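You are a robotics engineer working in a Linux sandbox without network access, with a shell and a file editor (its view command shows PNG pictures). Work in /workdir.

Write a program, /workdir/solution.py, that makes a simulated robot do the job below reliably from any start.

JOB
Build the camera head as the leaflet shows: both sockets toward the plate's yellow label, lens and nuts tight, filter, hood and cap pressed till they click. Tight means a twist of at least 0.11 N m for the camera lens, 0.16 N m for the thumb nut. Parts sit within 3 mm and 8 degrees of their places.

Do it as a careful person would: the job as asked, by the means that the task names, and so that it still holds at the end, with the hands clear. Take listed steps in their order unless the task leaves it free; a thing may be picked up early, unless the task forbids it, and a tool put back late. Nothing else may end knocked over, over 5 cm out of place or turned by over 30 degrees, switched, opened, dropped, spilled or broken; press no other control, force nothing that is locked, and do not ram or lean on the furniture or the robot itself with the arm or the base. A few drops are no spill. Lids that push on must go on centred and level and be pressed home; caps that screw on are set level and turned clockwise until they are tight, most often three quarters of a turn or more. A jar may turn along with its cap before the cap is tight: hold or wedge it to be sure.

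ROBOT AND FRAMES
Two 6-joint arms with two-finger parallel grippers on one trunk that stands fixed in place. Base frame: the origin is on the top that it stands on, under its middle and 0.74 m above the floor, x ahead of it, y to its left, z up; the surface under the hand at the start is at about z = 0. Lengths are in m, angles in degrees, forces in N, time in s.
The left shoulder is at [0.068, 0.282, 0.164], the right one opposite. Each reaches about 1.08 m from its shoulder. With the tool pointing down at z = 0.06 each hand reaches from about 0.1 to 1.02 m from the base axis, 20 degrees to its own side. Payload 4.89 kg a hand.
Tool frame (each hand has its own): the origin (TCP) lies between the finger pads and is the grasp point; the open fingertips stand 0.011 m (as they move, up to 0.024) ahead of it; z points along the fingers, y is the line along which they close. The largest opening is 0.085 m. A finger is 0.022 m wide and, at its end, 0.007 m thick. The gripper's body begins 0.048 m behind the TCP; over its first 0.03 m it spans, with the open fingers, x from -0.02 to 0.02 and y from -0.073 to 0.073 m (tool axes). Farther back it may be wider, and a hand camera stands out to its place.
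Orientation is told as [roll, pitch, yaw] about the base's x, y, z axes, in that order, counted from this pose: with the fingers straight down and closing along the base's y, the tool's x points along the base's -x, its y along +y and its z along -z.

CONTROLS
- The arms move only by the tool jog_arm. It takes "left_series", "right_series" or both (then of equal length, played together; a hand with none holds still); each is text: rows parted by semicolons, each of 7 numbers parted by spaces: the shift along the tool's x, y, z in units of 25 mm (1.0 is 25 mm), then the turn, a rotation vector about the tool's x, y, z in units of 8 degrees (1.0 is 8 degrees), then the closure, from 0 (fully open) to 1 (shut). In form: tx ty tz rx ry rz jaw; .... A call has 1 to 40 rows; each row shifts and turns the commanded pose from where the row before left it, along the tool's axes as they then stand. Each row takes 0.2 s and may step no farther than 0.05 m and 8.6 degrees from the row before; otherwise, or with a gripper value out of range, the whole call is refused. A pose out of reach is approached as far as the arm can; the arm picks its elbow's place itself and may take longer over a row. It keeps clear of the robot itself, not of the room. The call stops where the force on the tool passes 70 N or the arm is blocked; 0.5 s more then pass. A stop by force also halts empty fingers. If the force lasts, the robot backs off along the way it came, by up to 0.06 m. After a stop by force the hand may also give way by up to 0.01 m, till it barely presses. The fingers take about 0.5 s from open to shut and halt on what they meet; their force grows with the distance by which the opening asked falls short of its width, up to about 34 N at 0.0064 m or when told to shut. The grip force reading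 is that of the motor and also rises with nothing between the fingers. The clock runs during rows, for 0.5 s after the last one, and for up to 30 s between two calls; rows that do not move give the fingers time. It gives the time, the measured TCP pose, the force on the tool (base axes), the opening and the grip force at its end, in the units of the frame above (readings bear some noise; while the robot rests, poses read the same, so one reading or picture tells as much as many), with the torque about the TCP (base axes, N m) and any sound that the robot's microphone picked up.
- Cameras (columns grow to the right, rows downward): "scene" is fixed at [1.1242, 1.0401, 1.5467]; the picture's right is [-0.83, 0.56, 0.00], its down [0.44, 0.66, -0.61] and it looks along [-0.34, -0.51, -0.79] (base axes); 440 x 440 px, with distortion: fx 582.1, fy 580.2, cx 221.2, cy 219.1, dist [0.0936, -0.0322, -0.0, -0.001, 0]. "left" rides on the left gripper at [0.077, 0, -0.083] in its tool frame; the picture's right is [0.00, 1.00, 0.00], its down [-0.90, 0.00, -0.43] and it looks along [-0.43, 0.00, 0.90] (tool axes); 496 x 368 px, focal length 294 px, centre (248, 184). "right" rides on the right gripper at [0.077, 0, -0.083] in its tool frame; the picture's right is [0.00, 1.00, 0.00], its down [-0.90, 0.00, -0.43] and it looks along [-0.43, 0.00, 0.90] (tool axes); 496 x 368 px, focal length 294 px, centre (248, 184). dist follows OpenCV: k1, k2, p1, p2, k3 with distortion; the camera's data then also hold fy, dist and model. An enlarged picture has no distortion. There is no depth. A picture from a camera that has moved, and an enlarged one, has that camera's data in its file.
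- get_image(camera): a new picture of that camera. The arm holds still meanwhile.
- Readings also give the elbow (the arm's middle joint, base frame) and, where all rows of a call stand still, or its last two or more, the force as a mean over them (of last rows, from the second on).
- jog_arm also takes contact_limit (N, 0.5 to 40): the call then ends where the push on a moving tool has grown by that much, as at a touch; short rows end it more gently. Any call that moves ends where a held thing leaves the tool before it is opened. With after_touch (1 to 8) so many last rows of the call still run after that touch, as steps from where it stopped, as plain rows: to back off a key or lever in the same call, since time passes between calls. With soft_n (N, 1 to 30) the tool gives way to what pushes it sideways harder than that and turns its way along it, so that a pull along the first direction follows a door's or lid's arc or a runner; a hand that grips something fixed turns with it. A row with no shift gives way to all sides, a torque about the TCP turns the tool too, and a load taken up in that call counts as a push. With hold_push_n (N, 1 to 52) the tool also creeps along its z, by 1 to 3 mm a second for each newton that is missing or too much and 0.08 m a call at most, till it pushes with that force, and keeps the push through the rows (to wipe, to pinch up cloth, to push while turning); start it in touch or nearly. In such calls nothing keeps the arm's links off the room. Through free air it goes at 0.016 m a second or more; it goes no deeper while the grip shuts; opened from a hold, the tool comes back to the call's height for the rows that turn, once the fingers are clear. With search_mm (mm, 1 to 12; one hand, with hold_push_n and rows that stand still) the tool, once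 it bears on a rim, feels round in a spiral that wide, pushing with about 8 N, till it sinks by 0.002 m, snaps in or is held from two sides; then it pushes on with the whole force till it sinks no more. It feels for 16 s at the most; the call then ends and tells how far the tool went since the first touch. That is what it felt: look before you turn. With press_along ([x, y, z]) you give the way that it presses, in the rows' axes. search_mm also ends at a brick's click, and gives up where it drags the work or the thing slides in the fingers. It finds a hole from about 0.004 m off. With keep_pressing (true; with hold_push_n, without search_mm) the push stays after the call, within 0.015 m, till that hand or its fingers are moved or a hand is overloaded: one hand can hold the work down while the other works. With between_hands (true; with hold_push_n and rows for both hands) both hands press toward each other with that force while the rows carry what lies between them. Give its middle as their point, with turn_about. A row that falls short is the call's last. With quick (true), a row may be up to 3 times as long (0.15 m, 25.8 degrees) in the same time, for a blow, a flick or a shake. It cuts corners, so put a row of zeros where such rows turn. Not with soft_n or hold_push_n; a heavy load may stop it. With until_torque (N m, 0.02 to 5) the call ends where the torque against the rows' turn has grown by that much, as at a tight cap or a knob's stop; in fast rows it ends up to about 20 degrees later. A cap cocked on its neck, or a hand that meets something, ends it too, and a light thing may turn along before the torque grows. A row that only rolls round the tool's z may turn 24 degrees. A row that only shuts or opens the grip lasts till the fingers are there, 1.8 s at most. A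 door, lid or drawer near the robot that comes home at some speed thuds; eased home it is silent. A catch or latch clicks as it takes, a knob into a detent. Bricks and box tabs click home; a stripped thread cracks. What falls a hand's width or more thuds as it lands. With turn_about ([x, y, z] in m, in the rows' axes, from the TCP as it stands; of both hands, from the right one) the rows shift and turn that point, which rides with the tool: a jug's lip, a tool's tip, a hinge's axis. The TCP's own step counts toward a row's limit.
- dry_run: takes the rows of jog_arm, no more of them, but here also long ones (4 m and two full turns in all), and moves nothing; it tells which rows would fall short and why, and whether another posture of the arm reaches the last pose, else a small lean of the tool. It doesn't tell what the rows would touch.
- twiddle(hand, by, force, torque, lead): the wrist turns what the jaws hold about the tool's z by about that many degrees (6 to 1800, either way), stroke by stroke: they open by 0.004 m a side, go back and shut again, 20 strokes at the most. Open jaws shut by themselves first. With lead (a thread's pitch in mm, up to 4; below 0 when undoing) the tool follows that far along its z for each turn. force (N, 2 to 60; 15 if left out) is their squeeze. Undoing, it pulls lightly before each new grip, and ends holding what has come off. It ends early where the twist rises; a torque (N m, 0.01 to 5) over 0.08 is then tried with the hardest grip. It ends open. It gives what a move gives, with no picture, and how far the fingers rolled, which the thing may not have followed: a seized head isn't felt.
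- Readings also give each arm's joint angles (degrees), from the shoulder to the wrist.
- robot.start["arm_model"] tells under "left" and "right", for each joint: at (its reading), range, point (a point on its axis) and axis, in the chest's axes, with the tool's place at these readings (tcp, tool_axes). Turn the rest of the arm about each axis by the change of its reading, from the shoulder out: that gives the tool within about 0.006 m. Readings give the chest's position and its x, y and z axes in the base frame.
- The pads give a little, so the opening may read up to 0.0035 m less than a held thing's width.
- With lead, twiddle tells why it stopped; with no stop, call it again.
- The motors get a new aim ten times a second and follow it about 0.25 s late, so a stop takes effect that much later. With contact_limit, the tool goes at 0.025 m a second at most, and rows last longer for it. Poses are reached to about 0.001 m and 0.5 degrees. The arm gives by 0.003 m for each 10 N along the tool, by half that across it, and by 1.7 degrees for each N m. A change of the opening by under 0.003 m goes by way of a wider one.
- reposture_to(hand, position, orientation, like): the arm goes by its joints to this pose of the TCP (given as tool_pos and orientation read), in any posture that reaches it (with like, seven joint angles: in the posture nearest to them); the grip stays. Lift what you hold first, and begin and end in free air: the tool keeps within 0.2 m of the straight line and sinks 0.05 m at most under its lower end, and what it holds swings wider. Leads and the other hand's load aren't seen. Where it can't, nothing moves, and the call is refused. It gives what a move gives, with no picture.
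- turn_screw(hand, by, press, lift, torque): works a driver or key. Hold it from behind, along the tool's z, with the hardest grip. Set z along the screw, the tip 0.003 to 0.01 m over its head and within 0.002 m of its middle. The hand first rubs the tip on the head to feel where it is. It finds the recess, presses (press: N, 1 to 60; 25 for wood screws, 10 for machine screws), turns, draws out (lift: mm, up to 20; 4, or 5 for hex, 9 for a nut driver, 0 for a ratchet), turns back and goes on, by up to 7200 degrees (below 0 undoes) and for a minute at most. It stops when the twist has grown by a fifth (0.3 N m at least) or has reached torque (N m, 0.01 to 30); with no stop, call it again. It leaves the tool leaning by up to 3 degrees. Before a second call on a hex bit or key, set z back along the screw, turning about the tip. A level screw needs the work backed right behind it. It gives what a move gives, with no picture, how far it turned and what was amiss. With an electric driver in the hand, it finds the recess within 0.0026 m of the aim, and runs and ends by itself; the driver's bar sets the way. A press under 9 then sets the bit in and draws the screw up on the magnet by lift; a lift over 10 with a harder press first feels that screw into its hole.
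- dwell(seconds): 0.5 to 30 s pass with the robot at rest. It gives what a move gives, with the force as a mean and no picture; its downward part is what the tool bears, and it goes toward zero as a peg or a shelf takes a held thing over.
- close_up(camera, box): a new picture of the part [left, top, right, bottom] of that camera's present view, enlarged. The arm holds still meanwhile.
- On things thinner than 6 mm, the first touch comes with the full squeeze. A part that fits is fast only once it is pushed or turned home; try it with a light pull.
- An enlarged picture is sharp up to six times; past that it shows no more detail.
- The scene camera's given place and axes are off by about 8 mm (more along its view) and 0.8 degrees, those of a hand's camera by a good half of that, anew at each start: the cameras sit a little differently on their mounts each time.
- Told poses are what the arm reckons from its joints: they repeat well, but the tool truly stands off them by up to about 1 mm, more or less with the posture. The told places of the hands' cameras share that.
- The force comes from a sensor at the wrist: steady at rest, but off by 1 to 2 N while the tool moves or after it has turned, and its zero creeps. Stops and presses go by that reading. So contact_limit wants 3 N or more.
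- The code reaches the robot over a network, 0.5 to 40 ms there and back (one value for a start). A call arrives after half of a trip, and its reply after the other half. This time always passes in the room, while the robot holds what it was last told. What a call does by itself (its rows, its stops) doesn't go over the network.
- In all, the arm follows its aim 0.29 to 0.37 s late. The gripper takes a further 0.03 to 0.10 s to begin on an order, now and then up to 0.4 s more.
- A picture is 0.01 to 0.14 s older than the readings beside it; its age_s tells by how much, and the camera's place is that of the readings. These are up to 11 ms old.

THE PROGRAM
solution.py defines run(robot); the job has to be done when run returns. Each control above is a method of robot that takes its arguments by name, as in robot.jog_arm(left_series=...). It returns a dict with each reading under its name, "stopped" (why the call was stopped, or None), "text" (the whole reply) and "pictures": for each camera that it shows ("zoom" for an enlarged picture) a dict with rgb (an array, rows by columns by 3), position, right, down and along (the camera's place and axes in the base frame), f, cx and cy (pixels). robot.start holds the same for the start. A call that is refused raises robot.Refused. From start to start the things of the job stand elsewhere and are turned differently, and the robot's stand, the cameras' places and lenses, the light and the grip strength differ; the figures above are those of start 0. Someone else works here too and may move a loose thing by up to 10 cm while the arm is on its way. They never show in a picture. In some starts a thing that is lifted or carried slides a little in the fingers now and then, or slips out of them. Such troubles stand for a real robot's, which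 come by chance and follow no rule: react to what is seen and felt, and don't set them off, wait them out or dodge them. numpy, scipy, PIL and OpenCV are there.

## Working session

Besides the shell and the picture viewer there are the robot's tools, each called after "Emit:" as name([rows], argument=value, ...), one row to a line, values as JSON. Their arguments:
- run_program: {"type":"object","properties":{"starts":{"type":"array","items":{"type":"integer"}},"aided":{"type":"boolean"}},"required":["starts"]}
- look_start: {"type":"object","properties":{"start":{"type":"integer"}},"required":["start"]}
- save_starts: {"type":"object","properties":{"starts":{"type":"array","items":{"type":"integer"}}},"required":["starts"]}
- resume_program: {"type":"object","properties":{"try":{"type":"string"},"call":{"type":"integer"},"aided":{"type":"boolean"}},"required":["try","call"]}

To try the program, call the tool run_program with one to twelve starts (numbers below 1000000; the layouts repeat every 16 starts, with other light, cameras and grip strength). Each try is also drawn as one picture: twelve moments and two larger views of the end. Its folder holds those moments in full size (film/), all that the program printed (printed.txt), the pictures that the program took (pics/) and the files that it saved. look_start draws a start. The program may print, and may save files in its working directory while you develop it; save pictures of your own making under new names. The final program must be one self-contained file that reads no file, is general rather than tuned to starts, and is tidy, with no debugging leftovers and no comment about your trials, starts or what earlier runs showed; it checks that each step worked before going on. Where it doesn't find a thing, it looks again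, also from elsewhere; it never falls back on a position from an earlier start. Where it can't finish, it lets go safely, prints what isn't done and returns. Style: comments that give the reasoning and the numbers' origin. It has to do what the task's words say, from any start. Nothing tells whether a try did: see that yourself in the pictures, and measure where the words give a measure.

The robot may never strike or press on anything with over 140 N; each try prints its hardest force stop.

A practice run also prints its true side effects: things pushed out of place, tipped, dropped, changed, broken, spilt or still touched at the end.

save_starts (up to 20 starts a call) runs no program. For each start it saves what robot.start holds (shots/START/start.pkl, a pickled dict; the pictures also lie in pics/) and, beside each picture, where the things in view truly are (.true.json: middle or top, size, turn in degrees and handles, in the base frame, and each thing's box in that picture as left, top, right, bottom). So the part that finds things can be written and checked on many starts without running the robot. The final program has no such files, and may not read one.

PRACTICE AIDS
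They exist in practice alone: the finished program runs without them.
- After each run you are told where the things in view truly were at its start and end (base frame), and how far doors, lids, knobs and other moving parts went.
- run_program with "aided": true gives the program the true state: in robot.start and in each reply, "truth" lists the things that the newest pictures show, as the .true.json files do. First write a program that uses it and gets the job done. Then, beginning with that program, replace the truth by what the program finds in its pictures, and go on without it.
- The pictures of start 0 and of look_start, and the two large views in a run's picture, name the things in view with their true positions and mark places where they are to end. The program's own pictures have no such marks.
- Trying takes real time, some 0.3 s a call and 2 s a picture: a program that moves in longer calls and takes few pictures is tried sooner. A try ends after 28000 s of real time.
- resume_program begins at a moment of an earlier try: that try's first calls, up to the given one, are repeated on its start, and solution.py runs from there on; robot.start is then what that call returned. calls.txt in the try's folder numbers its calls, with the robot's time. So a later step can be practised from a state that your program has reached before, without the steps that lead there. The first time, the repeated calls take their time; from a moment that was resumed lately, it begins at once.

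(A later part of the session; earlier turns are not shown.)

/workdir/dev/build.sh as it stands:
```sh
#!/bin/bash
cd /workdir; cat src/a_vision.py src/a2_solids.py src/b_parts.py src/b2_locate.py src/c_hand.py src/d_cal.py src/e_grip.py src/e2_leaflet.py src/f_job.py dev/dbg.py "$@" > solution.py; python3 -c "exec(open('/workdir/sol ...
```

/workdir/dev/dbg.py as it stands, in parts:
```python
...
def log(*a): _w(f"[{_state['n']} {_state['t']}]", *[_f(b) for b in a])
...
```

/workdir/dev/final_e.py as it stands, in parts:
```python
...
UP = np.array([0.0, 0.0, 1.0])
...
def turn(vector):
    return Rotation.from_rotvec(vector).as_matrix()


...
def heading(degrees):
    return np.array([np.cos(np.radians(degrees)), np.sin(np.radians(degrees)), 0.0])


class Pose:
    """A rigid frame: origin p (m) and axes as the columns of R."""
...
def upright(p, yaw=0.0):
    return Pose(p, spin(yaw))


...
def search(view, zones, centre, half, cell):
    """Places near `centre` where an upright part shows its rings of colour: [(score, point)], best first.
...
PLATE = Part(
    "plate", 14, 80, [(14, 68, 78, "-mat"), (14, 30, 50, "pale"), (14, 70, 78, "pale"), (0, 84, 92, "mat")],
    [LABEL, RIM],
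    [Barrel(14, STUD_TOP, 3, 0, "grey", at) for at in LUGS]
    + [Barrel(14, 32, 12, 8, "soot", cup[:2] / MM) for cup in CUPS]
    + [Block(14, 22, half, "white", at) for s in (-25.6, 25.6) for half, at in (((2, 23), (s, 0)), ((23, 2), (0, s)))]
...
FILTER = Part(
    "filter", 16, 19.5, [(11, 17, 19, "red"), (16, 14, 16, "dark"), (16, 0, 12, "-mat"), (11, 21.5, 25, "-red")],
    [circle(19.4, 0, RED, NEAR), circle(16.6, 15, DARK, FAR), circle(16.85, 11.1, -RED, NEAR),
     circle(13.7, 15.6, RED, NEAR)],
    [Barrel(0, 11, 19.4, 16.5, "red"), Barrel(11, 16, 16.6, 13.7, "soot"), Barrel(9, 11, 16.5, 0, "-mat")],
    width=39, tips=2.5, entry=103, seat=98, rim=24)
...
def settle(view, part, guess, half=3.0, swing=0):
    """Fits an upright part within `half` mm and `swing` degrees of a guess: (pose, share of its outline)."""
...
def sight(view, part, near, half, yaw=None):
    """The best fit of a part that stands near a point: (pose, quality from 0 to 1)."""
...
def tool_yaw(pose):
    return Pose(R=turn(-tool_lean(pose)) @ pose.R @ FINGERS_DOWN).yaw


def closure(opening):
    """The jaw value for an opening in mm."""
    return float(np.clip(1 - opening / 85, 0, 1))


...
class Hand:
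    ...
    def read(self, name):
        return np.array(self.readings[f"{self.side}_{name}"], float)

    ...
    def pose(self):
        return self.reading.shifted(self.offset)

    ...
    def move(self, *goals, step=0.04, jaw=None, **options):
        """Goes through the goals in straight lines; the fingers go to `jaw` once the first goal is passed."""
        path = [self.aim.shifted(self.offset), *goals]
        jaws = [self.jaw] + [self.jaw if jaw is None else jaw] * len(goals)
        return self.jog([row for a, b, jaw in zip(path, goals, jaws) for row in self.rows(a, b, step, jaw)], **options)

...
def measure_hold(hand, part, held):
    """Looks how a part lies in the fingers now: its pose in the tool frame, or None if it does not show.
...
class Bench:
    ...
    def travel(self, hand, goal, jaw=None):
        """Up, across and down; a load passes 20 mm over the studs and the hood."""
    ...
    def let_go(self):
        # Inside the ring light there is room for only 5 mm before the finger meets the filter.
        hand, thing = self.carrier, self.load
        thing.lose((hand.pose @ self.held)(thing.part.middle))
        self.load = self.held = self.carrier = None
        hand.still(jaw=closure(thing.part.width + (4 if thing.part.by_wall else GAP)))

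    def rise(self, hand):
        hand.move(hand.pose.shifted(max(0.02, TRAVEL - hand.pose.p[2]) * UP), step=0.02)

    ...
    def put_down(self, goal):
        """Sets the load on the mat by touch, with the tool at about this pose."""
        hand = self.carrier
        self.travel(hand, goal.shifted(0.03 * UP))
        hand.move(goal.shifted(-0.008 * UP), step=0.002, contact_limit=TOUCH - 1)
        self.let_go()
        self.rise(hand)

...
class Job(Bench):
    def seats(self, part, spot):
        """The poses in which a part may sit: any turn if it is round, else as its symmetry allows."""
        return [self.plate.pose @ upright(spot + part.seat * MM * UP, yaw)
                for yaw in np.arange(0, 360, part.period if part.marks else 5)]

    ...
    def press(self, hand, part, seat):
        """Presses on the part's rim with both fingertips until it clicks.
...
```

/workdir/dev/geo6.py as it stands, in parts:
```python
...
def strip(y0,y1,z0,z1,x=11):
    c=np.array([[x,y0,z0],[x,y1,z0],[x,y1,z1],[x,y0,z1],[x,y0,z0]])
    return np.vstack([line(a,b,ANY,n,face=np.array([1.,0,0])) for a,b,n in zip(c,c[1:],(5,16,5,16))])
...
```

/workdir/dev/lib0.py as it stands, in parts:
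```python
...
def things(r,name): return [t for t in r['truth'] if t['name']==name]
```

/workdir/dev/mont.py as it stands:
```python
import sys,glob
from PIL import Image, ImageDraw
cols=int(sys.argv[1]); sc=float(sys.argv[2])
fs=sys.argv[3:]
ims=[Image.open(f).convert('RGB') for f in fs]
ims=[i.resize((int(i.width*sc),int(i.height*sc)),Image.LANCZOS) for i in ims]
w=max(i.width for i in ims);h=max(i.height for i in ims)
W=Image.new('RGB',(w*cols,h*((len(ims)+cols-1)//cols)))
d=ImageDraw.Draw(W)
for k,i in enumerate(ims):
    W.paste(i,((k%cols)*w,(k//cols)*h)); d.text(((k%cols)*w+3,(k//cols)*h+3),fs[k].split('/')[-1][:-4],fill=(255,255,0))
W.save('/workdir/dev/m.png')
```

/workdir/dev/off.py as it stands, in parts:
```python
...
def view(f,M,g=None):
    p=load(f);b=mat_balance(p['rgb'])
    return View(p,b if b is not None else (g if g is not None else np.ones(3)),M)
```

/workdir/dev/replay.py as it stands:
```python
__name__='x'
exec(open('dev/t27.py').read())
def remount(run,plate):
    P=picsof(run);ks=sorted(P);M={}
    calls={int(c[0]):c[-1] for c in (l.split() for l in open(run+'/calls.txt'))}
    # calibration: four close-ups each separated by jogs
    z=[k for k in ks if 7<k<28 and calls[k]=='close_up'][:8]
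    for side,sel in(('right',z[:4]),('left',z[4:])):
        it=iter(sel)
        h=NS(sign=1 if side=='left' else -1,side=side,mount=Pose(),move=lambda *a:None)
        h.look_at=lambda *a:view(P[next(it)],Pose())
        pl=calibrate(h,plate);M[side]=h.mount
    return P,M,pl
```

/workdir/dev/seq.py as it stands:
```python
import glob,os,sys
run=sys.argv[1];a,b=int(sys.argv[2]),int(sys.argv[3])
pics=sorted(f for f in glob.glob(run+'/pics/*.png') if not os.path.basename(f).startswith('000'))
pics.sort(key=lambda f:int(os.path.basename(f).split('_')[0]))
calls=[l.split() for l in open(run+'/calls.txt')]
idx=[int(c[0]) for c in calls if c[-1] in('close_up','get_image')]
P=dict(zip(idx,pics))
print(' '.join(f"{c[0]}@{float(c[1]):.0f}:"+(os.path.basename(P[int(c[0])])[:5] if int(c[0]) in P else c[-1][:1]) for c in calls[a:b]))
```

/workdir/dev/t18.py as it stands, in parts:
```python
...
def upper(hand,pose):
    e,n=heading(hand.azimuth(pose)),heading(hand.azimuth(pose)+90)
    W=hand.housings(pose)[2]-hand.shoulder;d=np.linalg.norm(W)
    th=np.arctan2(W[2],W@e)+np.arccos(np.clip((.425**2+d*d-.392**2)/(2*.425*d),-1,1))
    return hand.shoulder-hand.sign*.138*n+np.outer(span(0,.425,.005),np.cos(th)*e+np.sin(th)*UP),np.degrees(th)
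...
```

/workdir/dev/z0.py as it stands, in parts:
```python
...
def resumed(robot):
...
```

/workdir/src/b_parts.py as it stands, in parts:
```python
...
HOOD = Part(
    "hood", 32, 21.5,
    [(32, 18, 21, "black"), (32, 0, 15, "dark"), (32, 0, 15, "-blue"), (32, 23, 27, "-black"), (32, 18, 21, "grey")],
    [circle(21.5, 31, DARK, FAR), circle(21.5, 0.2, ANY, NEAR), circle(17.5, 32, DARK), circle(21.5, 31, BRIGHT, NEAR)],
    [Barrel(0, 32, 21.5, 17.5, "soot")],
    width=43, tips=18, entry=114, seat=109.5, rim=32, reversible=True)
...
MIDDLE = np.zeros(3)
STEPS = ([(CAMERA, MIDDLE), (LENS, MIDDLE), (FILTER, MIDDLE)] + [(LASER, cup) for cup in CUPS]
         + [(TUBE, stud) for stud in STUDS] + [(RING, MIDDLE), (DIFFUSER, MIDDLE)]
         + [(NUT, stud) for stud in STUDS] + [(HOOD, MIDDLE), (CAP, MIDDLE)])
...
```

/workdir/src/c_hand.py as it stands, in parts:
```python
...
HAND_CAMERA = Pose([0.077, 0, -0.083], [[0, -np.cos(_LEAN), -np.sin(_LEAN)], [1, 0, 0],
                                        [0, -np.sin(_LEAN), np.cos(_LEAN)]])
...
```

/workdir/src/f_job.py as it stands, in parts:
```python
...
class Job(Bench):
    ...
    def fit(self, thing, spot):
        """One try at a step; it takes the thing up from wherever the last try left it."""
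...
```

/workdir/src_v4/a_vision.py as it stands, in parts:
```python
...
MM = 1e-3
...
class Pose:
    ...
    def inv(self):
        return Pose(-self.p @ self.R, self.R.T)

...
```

```bash
cd /workdir; ls -l --time-style=full-iso runs/052_start654 | head; cp dev/final_e.py solution.py; cut -c1-200 runs/052_start654/log.txt
```

```text
total 1272
-rw-r--r-- 1 agent agent    8925 1970-01-01 00:00:00.000000000 +0000 calls.txt
drwxr-xr-x 2 agent agent    4096 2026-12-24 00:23:37.503188493 +0000 film
-rw-r--r-- 1 agent agent 1165139 1970-01-01 00:00:00.000000000 +0000 film.png
-rw-r--r-- 1 agent agent    4288 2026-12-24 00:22:34.271191332 +0000 log.txt
drwxr-xr-x 2 agent agent    4096 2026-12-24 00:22:34.237486261 +0000 pics
-rw-r--r-- 1 agent agent       0 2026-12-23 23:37:35.593475503 +0000 printed.txt
-rw-r--r-- 1 agent agent  105357 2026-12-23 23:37:35.085071855 +0000 solution.py
    (1 1230.9) r jog p=[570.2, 83.0, 219.8] o=[0.0, 0.0, 75.9] F=[0.1, 0.4, -0.1] w=85.2  
[2 1230.9] plate <[512.1, 95.5, -0.0] r[0.0, -0.0, -13.6]> 0.49
[2 1230.9] fetch hood <[632.0, -233.0, 0.0] r[0.0, 0.0, 0.0]> yaw 50.00 merit -0.01 clear 47.29
    (3 1235.0) r jog p=[632.6, -232.8, 100.0] o=[0.0, 0.0, 50.1] F=[-0.3, 0.1, -1.3] w=51.2  
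[4 1235.0] sight <[632.2, -233.3, -0.1] r[-0.0, -0.0, 0.0]> 0.86
    (5 1236.1) r jog p=[632.7, -233.5, 66.4] o=[0.0, 0.0, 50.1] F=[-0.3, 0.2, -1.5] w=51.2  
    (6 1238.2) r jog{'contact_limit': 5.0} p=[633.0, -233.3, 40.1] o=[0.0, 0.0, 50.1] F=[-0.1, -0.2, 0.6] w=51.2  
    (7 1240.1) r jog p=[633.0, -233.3, 40.1] o=[0.0, 0.0, 50.1] F=[0.4, 0.0, 0.2] w=42.8  
[8 1240.1] gripped <[632.4, -233.6, -0.2] r[-0.0, -0.0, 0.0]> 0.67
[8 1240.1] insert hood <[512.1, 95.5, 109.5] r[0.0, 0.0, 31.4]> yaw 81.54 merit -0.00 clear 11.96
    (9 1244.8) r jog p=[512.4, 95.3, 191.0] o=[-0.1, 0.2, 81.7] F=[0.8, -0.1, 1.2] w=41.5  
[10 1244.8] watch <[513.8, 98.6, -0.0] r[0.0, -0.0, -13.9]> 0.39 3.51
    (11 1245.7) r jog p=[512.6, 95.5, 172.0] o=[-0.1, 0.2, 81.7] F=[0.6, 0.1, 1.2] w=41.5  
[12 1245.7] hold hood same 0.74 [-0.18, 0.16, 0.03, 0.09, 0.25, 0.0] moved 0.77 [-0.21, 0.17, 0.08, 0.19, 0.32, 0.0]
    (13 1247.4) r jog p=[512.6, 95.6, 159.6] o=[0.2, -0.4, 81.7] F=[0.1, 0.4, 1.9] w=41.5  
    (14 1249.2) r jog{'contact_limit': 5.0} p=[512.5, 95.5, 149.4] o=[0.2, -0.4, 81.7] F=[0.7, 0.8, 2.0] w=41.5 heard: snap 
[14 1249.2] lower 109.15
    (15 1250.3) r jog p=[512.3, 95.6, 148.5] o=[0.2, -0.4, 81.7] F=[0.4, -0.1, -0.6] w=50.8  
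    (16 1251.5) r jog p=[512.4, 95.7, 200.0] o=[0.1, -0.4, 81.7] F=[0.5, -0.2, -0.7] w=50.8  
    (17 1253.2) r jog p=[569.8, 81.2, 220.0] o=[0.2, -0.4, 76.6] F=[0.0, -0.1, -1.0] w=85.2  
[18 1253.2] plate <[512.4, 96.0, -0.0] r[0.0, -0.0, -13.9]> 0.47
[19 1253.2] sitting hood [-0.06, 0.2, -0.67] 0.00 0.71
[19 1253.2] fetch cap <[604.0, -127.0, 0.0] r[0.0, 0.0, 0.0]> yaw 60.00 merit -0.01 clear 94.26
    (20 1256.7) r jog p=[604.4, -127.0, 83.2] o=[0.0, 0.2, 60.0] F=[0.0, -0.5, -1.0] w=59.2  
[21 1256.7] sight <[604.2, -127.0, -0.0] r[-0.0, 0.0, -0.0]> 0.94
    (22 1257.8) r jog p=[604.2, -127.1, 45.1] o=[0.0, 0.2, 59.9] F=[0.0, -0.7, -1.6] w=59.2  
    (23 1259.7) r jog{'contact_limit': 5.0} p=[604.2, -127.0, 23.0] o=[0.0, 0.2, 59.9] F=[0.4, 0.7, -0.1] w=59.2  
    (24 1261.0) r jog p=[604.2, -127.0, 23.1] o=[0.0, 0.1, 59.9] F=[-0.3, 0.5, 0.0] w=49.9  
[25 1261.0] gripped <[603.8, -126.8, -0.1] r[-0.0, 0.0, -0.0]> 0.85
[25 1261.0] insert cap <[512.4, 96.0, 133.5] r[0.0, 0.0, 46.1]> yaw 105.98 merit -0.16 clear 11.35
    (26 1265.1) r jog p=[512.7, 96.8, 184.8] o=[0.0, 0.3, 105.7] F=[1.0, 0.4, 1.1] w=49.9  
[27 1265.1] watch <[513.8, 98.6, -0.0] r[0.0, 0.0, -13.8]> 0.33 2.95
    (28 1266.0) r jog p=[513.0, 97.0, 182.9] o=[0.0, 0.3, 105.7] F=[0.8, 0.7, 1.7] w=49.9  
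[29 1266.0] hold cap same 0.75 [-0.27, -0.05, 0.06, -0.02, -0.01, 0.0] moved 0.49 [-1.28, 0.03, 2.18, 0.08, -4.55, 0.0]
    (30 1267.7) r jog p=[512.9, 96.0, 170.4] o=[-0.2, 0.1, 106.1] F=[0.6, 0.9, 1.6] w=49.9  
    (31 1269.6) r jog{'contact_limit': 5.0} p=[513.0, 96.0, 162.7] o=[-0.1, 0.1, 106.1] F=[0.0, -0.3, 0.9] w=49.9 stopped in row 7 (right hand): the force on the tool changed by as much as was asked; 
[31 1269.6] lower 139.49
    (32 1270.6) r jog p=[513.0, 96.0, 162.6] o=[-0.1, 0.1, 106.1] F=[0.5, 0.2, 0.3] w=59.2  
    (33 1271.7) r jog p=[512.7, 95.9, 189.0] o=[-0.1, 0.1, 106.1] F=[0.1, -0.2, -0.4] w=59.2  
    (34 1272.8) r jog p=[512.6, 95.9, 189.3] o=[-0.1, 0.1, 106.1] F=[0.0, -0.2, -0.5] w=24.0  
    (35 1273.8) r jog p=[513.0, 95.9, 177.7] o=[-0.1, 0.1, 106.1] F=[0.4, 0.1, 0.3] w=24.0  
    (36 1275.7) r jog{'contact_limit': 11.0} p=[513.2, 96.1, 169.6] o=[-0.2, 0.0, 106.1] F=[-0.8, -0.8, 4.7] w=24.0  
[36 1275.7] press 6 [0.81, 0.06, -0.06] False
    (37 1276.9) r jog p=[513.2, 95.9, 173.3] o=[-0.1, 0.1, 106.1] F=[-0.4, -0.4, -0.8] w=24.0 heard: snap 
    (38 1278.0) r jog p=[514.0, 95.6, 199.6] o=[-0.1, 0.1, 106.1] F=[-0.5, -0.2, -1.0] w=24.0  
    (39 1279.8) r jog p=[571.2, 82.0, 219.8] o=[-0.1, 0.1, 76.2] F=[-0.8, -0.5, -1.7] w=85.2  
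[40 1279.8] plate <[512.4, 96.1, -0.0] r[0.0, -0.0, -13.9]> 0.46
[41 1279.8] sitting cap [-0.38, 0.22, 0.47] 0.00 0.87
```

```bash
cd /workdir && cat > dev/y4.py <<'EOF'
import sys,subprocess,re
for s,a in ((651,461),(653,475),(654,408)):
    o=subprocess.run(['python3','dev/seq.py',f'runs/051_start{s}',str(a),'900'],capture_output=True,text=True).stdout.split()
    out=[];n=0
    for w in o:
        if w.endswith(':j'): n+=1
        else:
            out.append(f"{n}j "*(n>0)+w.split(':')[1][:3]); n=0
    print(s,' '.join(out))
EOF
python3 dev/y4.py
```

```text
651 1j 512 1j 514 1j 516 3j 520 22j 543 544 2j 548 1j 550 3j 554 1j 556 1j 558 22j 581 582 2j 585 3j 589 1j 591 1j 593 22j 617 618 2j 621 3j 625 1j 627 1j 629 22j 653 654 2j 657 3j 661 1j 663 1j 665 22j 688 689 2j 692 3j 696 1j 698 1j 700 22j 724 725
653 1j 528 1j 530 1j 532 3j 536 3j 540 3j 544 22j 567 568 2j 572 1j 574 3j 578 1j 580 1j 582 3j 586 3j 590 3j 594 22j 617 618 2j 621 3j 625 1j 627 1j 629 22j 653 654 2j 657 3j 661 1j 663 1j 665 22j 688 689 2j 693 3j 697 1j 699 1j 701 22j 724 725 2j 728 3j 732 1j 734 1j 736 22j 760 761
654 1j 455 1j 457 1j 459 22j 482 483 2j 487 3j 491 1j 493 1j 495 22j 518 519 2j 522 3j 526 1j 528 1j 530 22j 554 555 2j 558 3j 562 1j 564 1j 566 22j 590 591 2j 594 3j 598 1j 600 1j 602 22j 625 626 2j 629 3j 634 1j 636 1j 638 22j 661 662
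```

```bash
cd /workdir && A=runs/051_start651/pics; B=runs/051_start653/pics; C=runs/051_start654/pics; python3 dev/mont.py 5 0.5 $A/514_z*.png $A/516_z*.png $A/520_z*.png $A/556_z*.png $A/591_z*.png $B/530_z*.png $B/532_z*.png $B/544_z*.png $B/580_z*.png $B/627_z*.png $C/457_z*.png $C/493_z*.png $C/528_z*.png $C/564_z*.png $C/636_z*.png; sed -n 412,440p runs/051_start654/calls.txt | tr '\n' ';'
```

```text
412 1244.8 s close_up;413 1245.7 s jog_arm;414 1245.7 s close_up;415 1247.4 s jog_arm;416 1249.2 s jog_arm;417 1250.3 s jog_arm;418 1251.3 s jog_arm;419 1252.4 s jog_arm;420 1253.5 s jog_arm;421 1255.1 s jog_arm;422 1256.3 s jog_arm;423 1258.0 s jog_arm;424 1259.3 s jog_arm;425 1260.9 s jog_arm;426 1262.4 s jog_arm;427 1264.2 s jog_arm;428 1265.7 s jog_arm;429 1267.5 s jog_arm;430 1269.0 s jog_arm;431 1271.0 s jog_arm;432 1272.7 s jog_arm;433 1275.1 s jog_arm;434 1277.0 s jog_arm;435 1278.0 s jog_arm;436 1279.7 s jog_arm;437 1279.7 s close_up;438 1279.8 s close_up;439 1284.9 s jog_arm;440 1289.9 s jog_arm;
```

View /workdir/dev/m.png

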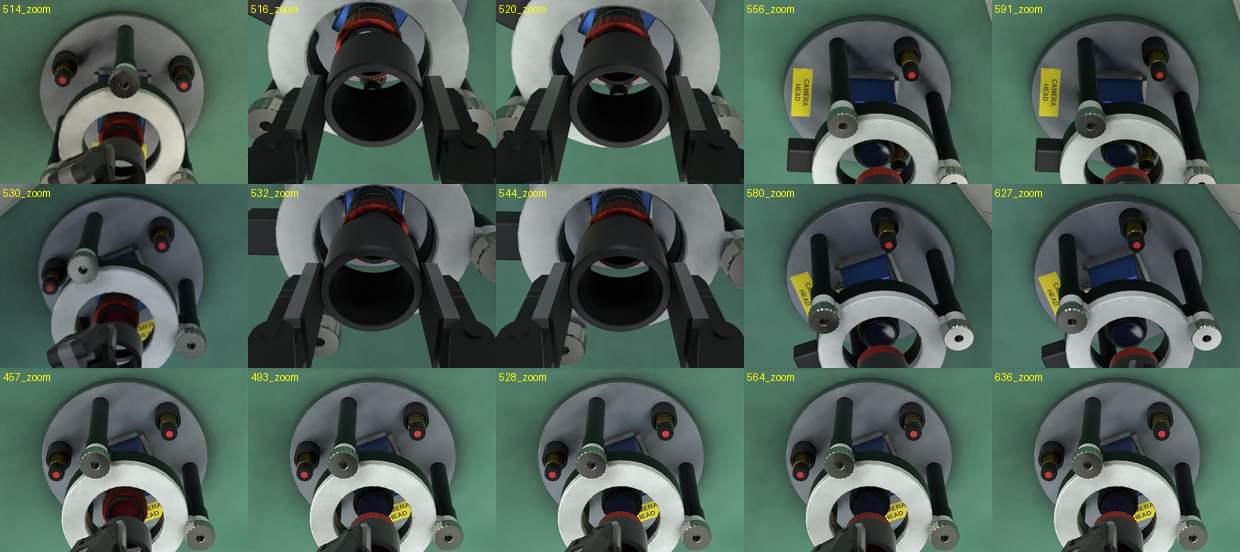

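```bash
cd /workdir && python3 - <<'EOF'
import glob,re
for f in sorted(glob.glob('runs/0[2-4]*/log.txt')):
    L=open(f).read().split('\n')
    for name in ('filter','hood','cap'):
        idx=[i for i,l in enumerate(L) if f'] insert {name}' in l]
        if not idx or name=='filter': continue
        out=[]
        for l in L[idx[0]:]:
            if 'sitting' in l or '] plate' in l: break
            if 'contact_limit' in l or 'heard' in l and l.startswith(' '):
                m=re.search(r"p=\[(.*?)\].*F=\[(.*?)\]",l); c=re.search(r"limit': ([\d.]+)",l)
                out.append(f"L{float(c[1]) if c else 0:.0f} z{m[1].split(', ')[2]} F{m[2].split(', ')[2]}"+(' STOP' if 'stopped' in l else '')+(' '+re.search(r'heard: ([a-z, ]+)',l)[1].strip().upper() if 'heard' in l else ''))
        print(f.split('/')[1][:3],f.split('/')[1][9:],name,' | '.join(out)[:230])
EOF
```

```text
020 3 hood L5 z149.7 F3.5 SNAP
020 3 cap L5 z157.3 F0.5 | L9 z157.2 F1.7 STOP | L12 z168.6 F0.4 STOP SNAP
020 6 hood L5 z150.1 F2.0 SNAP
020 6 cap L5 z22.6 F0.8 STOP | L5 z23.1 F0.9 | L5 z157.8 F2.8 | L9 z156.8 F0.8 STOP SNAP
020 9 hood L5 z149.6 F1.4 SNAP
020 9 cap L5 z157.9 F3.4 | L9 z156.9 F1.6 STOP SNAP
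025 301 hood L5 z150.7 F2.2 SNAP
025 301 cap L5 z157.7 F1.9 | L9 z157.3 F10.4 | L12 z169.6 F10.3 | L25 z168.3 F15.1 SNAP, POP
025 304 hood L0 z191.6 F0.2 THUD | L5 z40.9 F-0.1 | L0 z191.6 F0.6 STOP THUD | L5 z39.7 F0.2 | L5 z149.4 F0.6 STOP SNAP
025 304 cap L5 z157.4 F2.7 | L9 z157.2 F10.0 | L0 z157.4 F0.0 SNAP
026 305 hood L0 z190.6 F-0.5 THUD | L5 z40.4 F-0.1 | L5 z149.7 F3.9 SNAP
026 305 cap L5 z158.0 F2.8 | L9 z157.8 F10.8 | L0 z158.1 F0.0 SNAP
026 307 hood L5 z149.7 F3.2 SNAP
026 307 cap 
026 308 hood L5 z150.1 F0.8 STOP SNAP
026 308 cap L0 z184.8 F0.2 THUD
026 309 hood L0 z191.2 F-0.2 THUD | L5 z40.3 F0.2 | L5 z150.3 F2.7 SNAP
026 309 cap L5 z157.4 F2.0 | L9 z157.4 F1.6 STOP | L0 z157.4 F0.0 SNAP
026 310 hood L5 z149.9 F1.5 STOP SNAP
026 310 cap L0 z184.7 F0.1 THUD | L5 z22.5 F0.6 | L5 z157.3 F2.7 | L9 z157.0 F10.4 | L12 z169.9 F9.5 | L25 z168.6 F17.0 SNAP
026 311 hood L5 z150.3 F3.0 SNAP
026 311 cap L5 z161.9 F-0.3 STOP | L9 z157.2 F8.6 | L12 z170.0 F10.2 | L25 z168.9 F15.9 SNAP
026 312 hood L5 z150.2 F3.2 SNAP
026 312 cap L0 z184.9 F-0.8 THUD | L5 z23.1 F-0.3 | L5 z157.7 F2.2 | L9 z157.3 F10.7 | L12 z169.5 F10.7 | L25 z168.4 F15.9 SNAP
029 400 hood L5 z150.9 F0.8 STOP SNAP
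029 400 cap L5 z157.6 F2.8 | L9 z157.4 F9.8 | L12 z170.6 F0.2 STOP SNAP
029 406 hood L5 z150.0 F0.7 STOP SNAP
029 406 cap L5 z157.9 F1.8 | L9 z157.5 F9.9 | L12 z169.4 F7.4 | L25 z168.3 F14.3 SNAP
030 405 hood L5 z150.1 F3.2 SNAP
030 405 cap L5 z157.5 F2.3 | L9 z157.3 F10.5 | L12 z168.9 F10.1 | L25 z168.2 F15.8 SNAP
030 411 hood L5 z150.5 F4.0 SNAP
030 411 cap L5 z161.5 F0.1 STOP | L9 z156.7 F1.5 STOP POP, SNAP
030 413 hood L5 z40.7 F0.2 | L5 z150.4 F3.2 SNAP
030 413 cap L5 z157.2 F2.2 | L9 z157.2 F1.7 STOP | L0 z156.8 F-0.1 SNAP
030 414 hood L5 z150.2 F3.4 SNAP
030 414 cap L5 z156.8 F2.2 | L9 z156.5 F10.3 | L12 z169.6 F10.5 | L25 z168.6 F15.8 SNAP
043 507 hood L5 z151.3 F-2.5 STOP SNAP
043 507 cap L5 z161.9 F0.2 STOP | L11 z170.2 F6.5 | L0 z173.4 F-0.5 SNAP
043 508 hood L5 z149.6 F0.9 STOP SNAP
043 508 cap L5 z158.0 F3.1 | L0 z156.8 F0.1 SNAP
043 509 hood L5 z149.7 F2.7 SNAP
043 509 cap L5 z157.6 F1.4 | L0 z156.4 F-0.4 SNAP
043 510 hood L5 z150.3 F1.0 SNAP
043 510 cap L5 z157.5 F2.4 | L0 z156.6 F-0.2 SNAP
```

```bash
cd /workdir && cat > dev/z2lib.py <<'EOF'


_call1 = Hand.call
def _call2(self, control, **arguments):
    r = _call1(self, control, **arguments)
    self.heard += "".join(l[6:] for l in r["text"].splitlines() if l.startswith("heard"))
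    return r
Hand.call = _call2
Hand.heard = ""
class Stop(Exception): pass
def tell(job, tag, h=None):
    h = h or job.right
    F = h.read("ft_force")
    foot = (h.pose @ job._held).p[2] / MM
    print(f"{tag} {foot:.1f} F{F[0]:.0f},{F[1]:.0f},{F[2]:.0f}{h.heard.upper()}", end=" | ")
    heard, h.heard = h.heard, ""
    return heard
def truths(job):
    r = job.right.robot.get_image(camera="right")
    T = r["truth"]
    T = T["things"] if isinstance(T, dict) and "things" in T else T
    if isinstance(T, dict): T = sum(T.values(), [])
    print("\n   T", *[f"{t['name'][-6:]}:{np.round(np.array(t['centre'])/MM,1).tolist()}/{t.get('tilt')}" for t in T if t["name"] in ("camera lens", "lens filter", "lens hood", "lens cap")])
def hover(job, n):
    """fetch + bring over the seat; returns hand, over"""
    keep = {}
    def lower(hand, over, aside):
        keep["over"] = over; raise Stop
    job.lower = lower
    try: job.fit(job.things[n], STEPS[n][1])
    except Stop: pass
    del job.lower
    job._held = job.held
    return job.right, keep["over"]
EOF
cat > dev/z2.py <<'EOF'
def run(robot):
    job = resumed(robot)
    h, over = hover(job, 13)
    for z in (114, 113, 112, 111.3, 110.6, 110, 109.4, 108.8, 108.2, 107.5, 106.5):
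        h.move(over(z), step=0.002); s = tell(job, f"z{z}")
        if "pop" in s: break
    else:
        print()
        for d in (1, -1, 2, -2, 3):
            h.move(over(109, d * MM * heading(tool_yaw(h.pose) + 90)), step=0.002); s = tell(job, f"d{d}")
            if "pop" in s: break
    print()
    h.move(over(109), step=0.002); tell(job, "back")
    h.move(over(111), step=0.002); tell(job, "up")
    h.move(over(125), step=0.004); tell(job, "lift"); truths(job)
    for z in (114, 112, 111, 110, 109.2, 108.4, 107.5, 106.5):
        h.move(over(z), step=0.004); s = tell(job, f"z{z}")
    job.let_go(); tell(job, "let go"); truths(job)
EOF
dev/build.sh dev/z0.py dev/z2lib.py dev/z2.py
```

```text
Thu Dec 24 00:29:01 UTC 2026
```

Emit:
resume_program(try="051_start654", call=402, aided=true)

```text
start 654: the program ran to its end; ended at 1274 s after 42 calls; force stops 0; side effects: none; picture: runs/053_start654/film.png
truly, at the start (base frame, m): head plate middle [0.512, 0.097, 0.065], turned 81.0 degrees; inspection camera middle [0.484, -0.042, 0.024], turned 99.0 degrees; line laser middle [0.57, 0.227, 0.023], turned 114.0 degrees; line laser middle [0.516, 0.238, 0.023], turned 60.0 degrees; spacer tube middle [0.4, -0.225, 0.05], turned 90.0 degrees; spacer tube middle [0.4, -0.17, 0.05], turned 90.0 degrees; spacer tube middle [0.4, -0.115, 0.05], turned 90.0 degrees; ring light middle [0.413, 0.318, 0.009], turned 91.0 degrees; diffuser ring middle [0.41, 0.508, 0.005], turned 108.0 degrees; camera lens middle [0.493, -0.128, 0.023], turned 101.0 degrees; lens filter middle [0.477, -0.227, 0.008], turned 91.0 degrees; lens hood middle [0.632, -0.233, 0.016], turned 115.0 degrees; lens cap middle [0.604, -0.127, 0.006], turned 71.0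 degrees; thumb nut middle [0.539, 0.4, 0.007], turned 60.0 degrees; thumb nut middle [0.65, 0.322, 0.007], turned 93.0 degrees; thumb nut middle [0.587, 0.35, 0.007], turned 91.0 degrees
truly, at the end (base frame, m): head plate middle [0.512, 0.096, 0.065], turned 76.0 degrees; inspection camera middle [0.519, 0.094, 0.038], turned 76.0 degrees; line laser middle [0.469, 0.051, 0.037], turned -109.0 degrees; line laser middle [0.494, 0.157, 0.037], turned -119.0 degrees; spacer tube middle [0.451, 0.111, 0.055], turned 166.0 degrees; spacer tube middle [0.53, 0.036, 0.055], turned 94.0 degrees; spacer tube middle [0.556, 0.141, 0.055], turned 101.0 degrees; ring light middle [0.513, 0.096, 0.106], turned 76.0 degrees; diffuser ring middle [0.515, 0.087, 0.119], turned -164.0 degrees; camera lens middle [0.512, 0.096, 0.081], turned -133.0 degrees; lens filter middle [0.512, 0.096, 0.106], turned 122.0 degrees; lens hood middle [0.512, 0.096, 0.125], turned 146.0 degrees; lens cap middle [0.604, -0.127, 0.006], turned 71.0 degrees; thumb nut middle [0.555, 0.142, 0.131], turned -7.0 degrees; thumb nut middle [0.529, 0.036, 0.131], turned 28.0 degrees; thumb nut middle [0.451, 0.111, 0.131], turned 24.0 degrees
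z114 113.6 F1,0,1 | z113 112.8 F1,1,1 | z112 111.6 F0,0,1 | z111.3 111.6 F0,0,2 | z110.6 110.3 F1,0,2 | z110 110.3 F1,0,2 | z109.4 110.0 F1,0,4 | z108.8 109.2 F0,1,2 SNAP | z108.2 109.2 F0,0,4 | z107.5 109.2 F0,0,5 | z106.5 109.1 F0,0,6 | 
d1 109.4 F2,-0,2 | d-1 109.4 F-1,1,2 | d2 109.6 F2,1,1 | d-2 109.2 F-0,1,2 POP | 
back 109.0 F0,0,1 | up 110.9 F0,0,1 | lift 125.1 F1,0,1 | 
   T a lens:[512.0, 96.0, 81.0]/0 filter:[512.0, 96.0, 122.0]/0 s hood:[512.0, 96.0, 142.0]/0 ns cap:[604.0, -127.0, 6.0]/0
z114 114.2 F0,0,1 | z112 111.8 F0,1,1 | z111 110.7 F0,1,1 | z110 110.2 F0,1,3 | z109.2 109.9 F1,0,4 | z108.4 108.9 F0,0,2 | z107.5 108.9 F0,1,4 | z106.5 108.8 F0,0,7 | let go 108.8 F0,0,1 | 
   T a lens:[512.0, 96.0, 81.0]/0 filter:[512.0, 96.0, 106.0]/0 s hood:[512.0, 96.0, 125.0]/0 ns cap:[604.0, -127.0, 6.0]/0
```

```bash
cd /workdir && cp dev/final_e.py solution.py && cat > dev/y5.py <<'EOF'
import sys,glob,re,pickle
from multiprocessing import Pool
exec(open('dev/replay.py').read())
PL={0:(.511,.132,91),1:(.504,.11,92),2:(.45,.118,81),3:(.49,.11,114),4:(.463,.116,105),5:(.49,.08,103),6:(.53,.095,72),7:(.517,.081,87),8:(.482,.078,87),9:(.463,.076,100),10:(.509,.093,74),11:(.481,.109,65),12:(.474,.071,92),13:(.446,.104,83),14:(.512,.097,81),15:(.465,.111,96)}
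def one(run):
    s=int(run.split('start')[1]); x,y,t=PL[s%16]; guess=upright([x,y,0],t-90)
    P,M,pl=remount(run,guess)
    calls={int(c[0]):c[-1] for c in (l.split() for l in open(run+'/calls.txt'))}
    k=max(k for k in calls if calls[k]=='twiddle'); z=[j for j in sorted(P) if j>k]
    v=view(P[z[2]],M['right']); p,sh=settle(v,PLATE,guess,half=4.5,swing=45); plate=upright(p.p*[1,1,0],p.yaw)
    seat=plate@upright(FILTER.seat*MM*UP); f,fs=settle(v,FILTER,seat)
    pat=' '.join(str(b-a-1) for a,b in zip(z[2:],z[3:]))
    return f"{s} plate {sh:.2f} filter {((f.p-seat.p)/MM).round(1)[:2]} {fs:.2f}  jogs: {pat[:50]}"
for r in sorted(glob.glob('runs/05[01]_start*')): print(one(r),flush=True)
EOF
timeout 500 python3 dev/y5.py 2>&1 | tail -30
```

```text
624 plate 0.55 filter [0.3 0.7] 0.91  jogs: 1 3 1 1 5 0 1 3 1 1 10 0
640 plate 0.55 filter [0.5 0.5] 0.85  jogs: 1 3 1 1 5 0 1 3 1 1 10 0
641 plate 0.50 filter [-0.5  0.6] 0.76  jogs: 1 3 1 1 5 0 1 3 1 1 5 0
642 plate 0.51 filter [0.3 0. ] 0.80  jogs: 1 3 1 1 5 0 1 3 1 1 5 0
643 plate 0.59 filter [-0.4  0.7] 0.79  jogs: 1 3 1 1 5 0 1 3 1 1 5 0
644 plate 0.51 filter [0.2 0.7] 0.89  jogs: 1 3 1 1 5 0 1 3 1 1 5 0
645 plate 0.58 filter [ 0.1 -0.3] 0.86  jogs: 1 3 1 1 5 0 1 3 1 1 5 0
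646 plate 0.56 filter [0.9 0.4] 0.72  jogs: 1 3 1 1 5 0 1 3 1 1 5 0
647 plate 0.57 filter [0.5 0.6] 0.84  jogs: 1 3 1 1 5 0 1 3 1 1 5 0
648 plate 0.55 filter [-0.1  0.6] 0.88  jogs: 1 3 1 1 5 0 1 3 1 1 5 0
649 plate 0.56 filter [0.3 0.3] 0.89  jogs: 1 3 1 1 5 0 1 3 1 1 5 0
650 plate 0.55 filter [ 0.4 -0.2] 0.80  jogs: 1 3 1 1 5 0 1 3 1 1 5 0
651 plate 0.52 filter [0.5 0.2] 0.60  jogs: 1 3 1 1 3 22 0 2 1 3 1 1 22 0 2 3 1 1 22 0 2 3 1 1
652 plate 0.56 filter [0.1 0.9] 0.91  jogs: 1 3 1 1 5 0 1 3 1 1 10 0
653 plate 0.53 filter [-0.4  0.2] 0.89  jogs: 1 3 1 1 3 3 3 22 0 2 1 3 1 1 3 3 3 22 0 2 3 1 1 22
654 plate 0.47 filter [0.  0.3] 0.87  jogs: 1 3 1 1 22 0 2 3 1 1 22 0 2 3 1 1 22 0 2 3 1 1 22 
655 plate 0.55 filter [-0.3  0.3] 0.89  jogs: 1 3 1 1 5 0 1 3 1 1 10 0
656 plate 0.58 filter [-0.   0.5] 0.92  jogs: 1 3 1 1 5 0 1 3 1 1 10 0
657 plate 0.54 filter [0.  0.5] 0.87  jogs: 1 3 1 1 5 0 1 3 1 1 10 0
658 plate 0.51 filter [0.4 0.8] 0.90  jogs: 1 3 1 1 5 0 1 3 1 1 5 0
659 plate 0.55 filter [-0.2  0.1] 0.84  jogs: 1 3 1 1 5 0 1 3 1 1 10 0
660 plate 0.59 filter [0.  0.5] 0.82  jogs: 1 3 1 1 5 0 1 3 1 1 5 0
661 plate 0.58 filter [-0.2  0.8] 0.87  jogs: 1 3 1 1 5 0 1 3 1 1 10 0
662 plate 0.52 filter [0.5 0.3] 0.61  jogs: 1 3 1 1 5 0 1 3 1 1 10 0
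```

```bash
cd /workdir && cat > dev/y6.py <<'EOF'
exec(open('dev/y5.py').read().split('def one')[0])
def one(run):
    s=int(run.split('start')[1]); x,y,t=PL[s%16]; guess=upright([x,y,0],t-90)
    P,M,pl=remount(run,guess); m=M['right']
    calls={int(c[0]):c[-1] for c in (l.split() for l in open(run+'/calls.txt'))}
    k=max(k for k in calls if calls[k]=='twiddle'); z=[j for j in sorted(P) if j>k]
    v=view(P[z[2]],m); p,sh=settle(v,PLATE,guess,half=4.5,swing=45); plate=upright(p.p*[1,1,0],p.yaw)
    v=view(P[z[3]],m); fr=v.told@HAND_CAMERA.inv(); h0,q=sight(v,HOOD,fr.p*[1,1,0],0.02)
    v=view(P[z[4]],m); fr=v.told@HAND_CAMERA.inv(); h1,sh1=settle(v,HOOD,h0); held=fr.inv()@h1
    out=f"{s} sight {q:.2f} grip {sh1:.2f} held {(held.p/MM).round(1)}"
    for j in z[6:10]:
        v=view(P[j],m); fr=v.told@HAND_CAMERA.inv()
        if np.linalg.norm((fr.p-plate.p)[:2])>.01: break
        hand=NS(pose=fr,look_at=lambda *a:v)
        LOG=[]; globals()['log']=lambda *a:LOG.append(a)
        new=measure_hold(hand,HOOD,held); a=LOG[-1]
        f,fs=settle(v,FILTER,plate@upright(FILTER.seat*MM*UP))
        out+=f"\n     same {a[3]:.2f} {a[4].round(1)} moved {a[6]:.2f} {a[7].round(1)} tool-plate {((fr.p-plate.p)/MM).round(1)} filter {((f.p-plate.p)/MM).round(1)[:2]} {fs:.2f}"
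        held=new
    return out
for r in ['051_start651','051_start653','051_start654','051_start652','051_start655']: print(one('runs/'+r),flush=True)
EOF
timeout 500 python3 dev/y6.py 2>&1 | tail -30
```

```text
651 sight 0.82 grip 0.50 held [-0.8 -0.6 41. ]
     same 0.77 [-0.2  0.1  0.4 -0.   0.2 -0. ] moved 0.69 [-1.4  0.1  1.4 -0.   2.9 -0. ] tool-plate [ -3.2   0.2 173.6] filter [0.5 0.2] 0.32
     same 0.76 [-0.1 -0.   0.1 -0.   0.1 -0. ] moved 0.70 [-1.2 -0.   0.9 -0.   2.8  0. ] tool-plate [-2.000e+00  1.000e-01  1.679e+02] filter [-0.3  0.4] 0.37
653 sight 0.80 grip 0.63 held [-0.6 -0.3 41.4]
     same 0.77 [-0.1 -0.   0.2  0.   0.2 -0. ] moved 0.61 [-1.8  0.   1.3  0.1  4.7 -0. ] tool-plate [  0.4  -0.7 173.4] filter [-0.8 -0.3] 0.39
     same 0.80 [-0.   0.   0.  -0.   0.1 -0. ] moved 0.80 [-0.   0.   0.  -0.1  0.1  0. ] tool-plate [-1.000e-01 -5.000e-01  1.674e+02] filter [-0.4  0.1] 0.42
     same 0.82 [-0. -0.  0.  0.  0. -0.] moved 0.82 [-0. -0.  0.  0.  0. -0.] tool-plate [ -0.4  -0.7 167.3] filter [-0.4  0. ] 0.45
     same 0.82 [-0. -0.  0.  0. -0. -0.] moved 0.83 [-0. -0.  0.  0. -0. -0.] tool-plate [ -0.6  -0.5 167.6] filter [-0.2  0. ] 0.46
654 sight 0.85 grip 0.61 held [ 1.   0.4 40.2]
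     same 0.77 [ 0.  -0.   0.   0.1  0.1 -0. ] moved 0.77 [ 0.  -0.   0.   0.2  0.1 -0. ] tool-plate [  0.3   1.  171.8] filter [-0.3  0.2] 0.40
652 sight 0.91 grip 0.68 held [ 0.3 -0.2 40.4]
     same 0.78 [ 0.1 -0.  -0.1  0.   0.1  0. ] moved 0.78 [ 0.1 -0.  -0.2  0.   0.1 -0. ] tool-plate [ -0.6   0.4 172.2] filter [0.4 0.9] 0.37
655 sight 0.93 grip 0.85 held [ 0.4 -0.1 40.4]
     same 0.80 [ 0.  -0.  -0.1  0.2  0.1 -0. ] moved 0.80 [ 0.1 -0.  -0.1  0.3  0.1 -0. ] tool-plate [  0.9   0.8 172.4] filter [-0.1  0.4] 0.32
```

```bash
cd /workdir && cat > dev/z3.py <<'EOF'
def trial(job, n, final):
    h, over = hover(job, n); part = STEPS[n][0]; e = part.entry
    yaw = tool_yaw(h.pose)
    for d, a in ((1.3, 90), (2.5, 90), (1.5, 0), final):
        aside = d * MM * heading(yaw + a)
        print(f"\n{part.name} d{d}@{a}:", end=" ")
        h.move(over(e + 2, aside), step=0.004); tell(job, "")
        F0 = h.read("ft_force")[2]
        for z in (0.5, 1.5, 2.5):
            h.move(over(e - z, aside), step=0.002); tell(job, "")
            if h.read("ft_force")[2] - F0 > 3.5: break
        if (d, a) != final: h.move(over(e + 2, aside), step=0.004)
    job.let_go(); tell(job, "let go"); truths(job)
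    job.press(h, part, job.seats(part, MIDDLE)[0]); tell(job, "pressed"); truths(job)
    job.rise(h)
    job.things[n].pose, job.things[n].fitted = job.seats(part, MIDDLE)[0], True
def run(robot):
    job = resumed(robot)
    trial(job, 13, (1.8, -90))
    trial(job, 14, (1.8, -90))
EOF
dev/build.sh dev/z0.py dev/z2lib.py dev/z3.py
```

```text
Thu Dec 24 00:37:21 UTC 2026
```

Emit:
resume_program(try="051_start654", call=402, aided=true)

```text
start 654: the program ran to its end; ended at 1315 s after 80 calls; force stops 0; side effects: none; picture: runs/054_start654/film.png
truly, at the start (base frame, m): head plate middle [0.512, 0.097, 0.065], turned 81.0 degrees; inspection camera middle [0.484, -0.042, 0.024], turned 99.0 degrees; line laser middle [0.57, 0.227, 0.023], turned 114.0 degrees; line laser middle [0.516, 0.238, 0.023], turned 60.0 degrees; spacer tube middle [0.4, -0.225, 0.05], turned 90.0 degrees; spacer tube middle [0.4, -0.17, 0.05], turned 90.0 degrees; spacer tube middle [0.4, -0.115, 0.05], turned 90.0 degrees; ring light middle [0.413, 0.318, 0.009], turned 91.0 degrees; diffuser ring middle [0.41, 0.508, 0.005], turned 108.0 degrees; camera lens middle [0.493, -0.128, 0.023], turned 101.0 degrees; lens filter middle [0.477, -0.227, 0.008], turned 91.0 degrees; lens hood middle [0.632, -0.233, 0.016], turned 115.0 degrees; lens cap middle [0.604, -0.127, 0.006], turned 71.0 degrees; thumb nut middle [0.539, 0.4, 0.007], turned 60.0 degrees; thumb nut middle [0.65, 0.322, 0.007], turned 93.0 degrees; thumb nut middle [0.587, 0.35, 0.007], turned 91.0 degrees
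truly, at the end (base frame, m): head plate middle [0.512, 0.096, 0.065], turned 76.0 degrees; inspection camera middle [0.519, 0.094, 0.038], turned 76.0 degrees; line laser middle [0.468, 0.051, 0.037], turned -109.0 degrees; line laser middle [0.494, 0.157, 0.037], turned -119.0 degrees; spacer tube middle [0.451, 0.111, 0.055], turned 166.0 degrees; spacer tube middle [0.556, 0.141, 0.055], turned 101.0 degrees; ring light middle [0.513, 0.096, 0.106], turned 76.0 degrees; diffuser ring middle [0.515, 0.087, 0.119], turned -164.0 degrees; camera lens middle [0.512, 0.096, 0.081], turned -133.0 degrees; lens filter middle [0.512, 0.096, 0.106], turned 122.0 degrees; lens hood middle [0.512, 0.096, 0.126], turned 150.0 degrees; lens cap middle [0.512, 0.096, 0.141], turned 119.0 degrees; thumb nut middle [0.555, 0.142, 0.131], turned -7.0 degrees; thumb nut middle [0.529, 0.036, 0.131], turned 28.0 degrees; thumb nut middle [0.451, 0.111, 0.131], turned 24.0 degrees; leaflet middle [0.225, 0.049, 0.133], turned 90.0 degrees

hood d1.3@90:  115.9 F1,0,2 |  113.7 F1,1,1 |  112.4 F0,1,1 |  111.3 F1,0,1 | 
hood d2.5@90:  115.8 F1,0,1 |  113.5 F1,0,1 |  113.1 F1,0,3 |  112.9 F2,0,5 | 
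hood d1.5@0:  115.8 F0,0,1 |  113.5 F0,0,1 |  112.6 F0,0,2 |  112.4 F0,-0,4 | 
hood d1.8@-90:  115.7 F0,0,1 |  113.4 F0,0,1 |  113.1 F0,0,3 |  112.9 F0,0,4 | let go 111.6 F1,0,2 | 
   T a lens:[512.0, 96.0, 81.0]/0 filter:[512.0, 96.0, 106.0]/0 s hood:[512.0, 96.0, 127.0]/0 ns cap:[604.0, -127.0, 6.0]/0
pressed 128.4 F0,-0,-0 SNAP | 
   T a lens:[512.0, 96.0, 81.0]/0 filter:[512.0, 96.0, 106.0]/0 s hood:[512.0, 96.0, 126.0]/0 ns cap:[604.0, -127.0, 6.0]/0

cap d1.3@90:  143.4 F1,1,2 |  141.1 F1,1,2 |  140.2 F1,1,2 |  139.0 F1,1,2 | 
cap d2.5@90:  143.8 F1,1,1 |  141.5 F1,1,2 |  140.2 F0,1,1 |  139.6 F1,1,3 | 
cap d1.5@0:  143.3 F1,1,1 |  141.0 F1,1,2 |  140.0 F0,1,2 |  138.9 F1,1,1 | 
cap d1.8@-90:  143.5 F0,1,1 |  141.4 F1,1,1 |  140.5 F1,1,2 |  140.2 F0,1,3 | let go 139.1 F1,1,2 | 
   T a lens:[512.0, 96.0, 81.0]/0 filter:[512.0, 96.0, 106.0]/0 s hood:[512.0, 96.0, 126.0]/0 ns cap:[512.0, 96.0, 141.0]/0
pressed 150.2 F-0,0,-1 SNAP | 
   T a lens:[512.0, 96.0, 81.0]/0 filter:[512.0, 96.0, 106.0]/0 s hood:[512.0, 96.0, 126.0]/0 ns cap:[512.0, 96.0, 141.0]/0
```

```bash
cd /workdir && cat > dev/z4.py <<'EOF'
def run(robot):
    job = resumed(robot)
    h, over = hover(job, 13); yaw = tool_yaw(h.pose)
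    h.move(over(108.3), step=0.002); tell(job, "in")
    for d in (2, -2, 3, -3, 4):
        h.move(over(109, d * MM * heading(yaw + 90)), step=0.002); s = tell(job, f"d{d}")
        if "pop" in s: break
    h.move(over(109), step=0.002); tell(job, "back"); print()
    def tilted(z, a):
        c = Pose((over(z) @ job.held).p)
        return c @ Pose(R=turn(heading(yaw) * np.radians(a))) @ c.inv() @ over(z)
    for a in (3, 6, 9, 12, 15):
        h.move(tilted(107, a), step=0.002); s = tell(job, f"tilt{a}")
        if "pop" in s: break
    truths(job)
    h.move(tilted(125, a), step=0.004); tell(job, "lift"); truths(job)
    h.move(over(160), step=0.01); tell(job, "up"); truths(job)
    if "pop" in s:
        job.leaflet = job.leaflet_home = upright([0.27, 0.05, 0])
        job.put_down(Pose([0.6, -0.2, 0.0402], h.pose.R))
        job.travel(h, over(150), jaw=closure(24))
        job.things[2].fitted = False
        job.press(h, FILTER, job.seats(FILTER, MIDDLE)[0]); tell(job, "filter pressed"); truths(job)
        job.rise(h)
EOF
dev/build.sh dev/z0.py dev/z2lib.py dev/z4.py
```

```text
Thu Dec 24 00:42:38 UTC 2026
```

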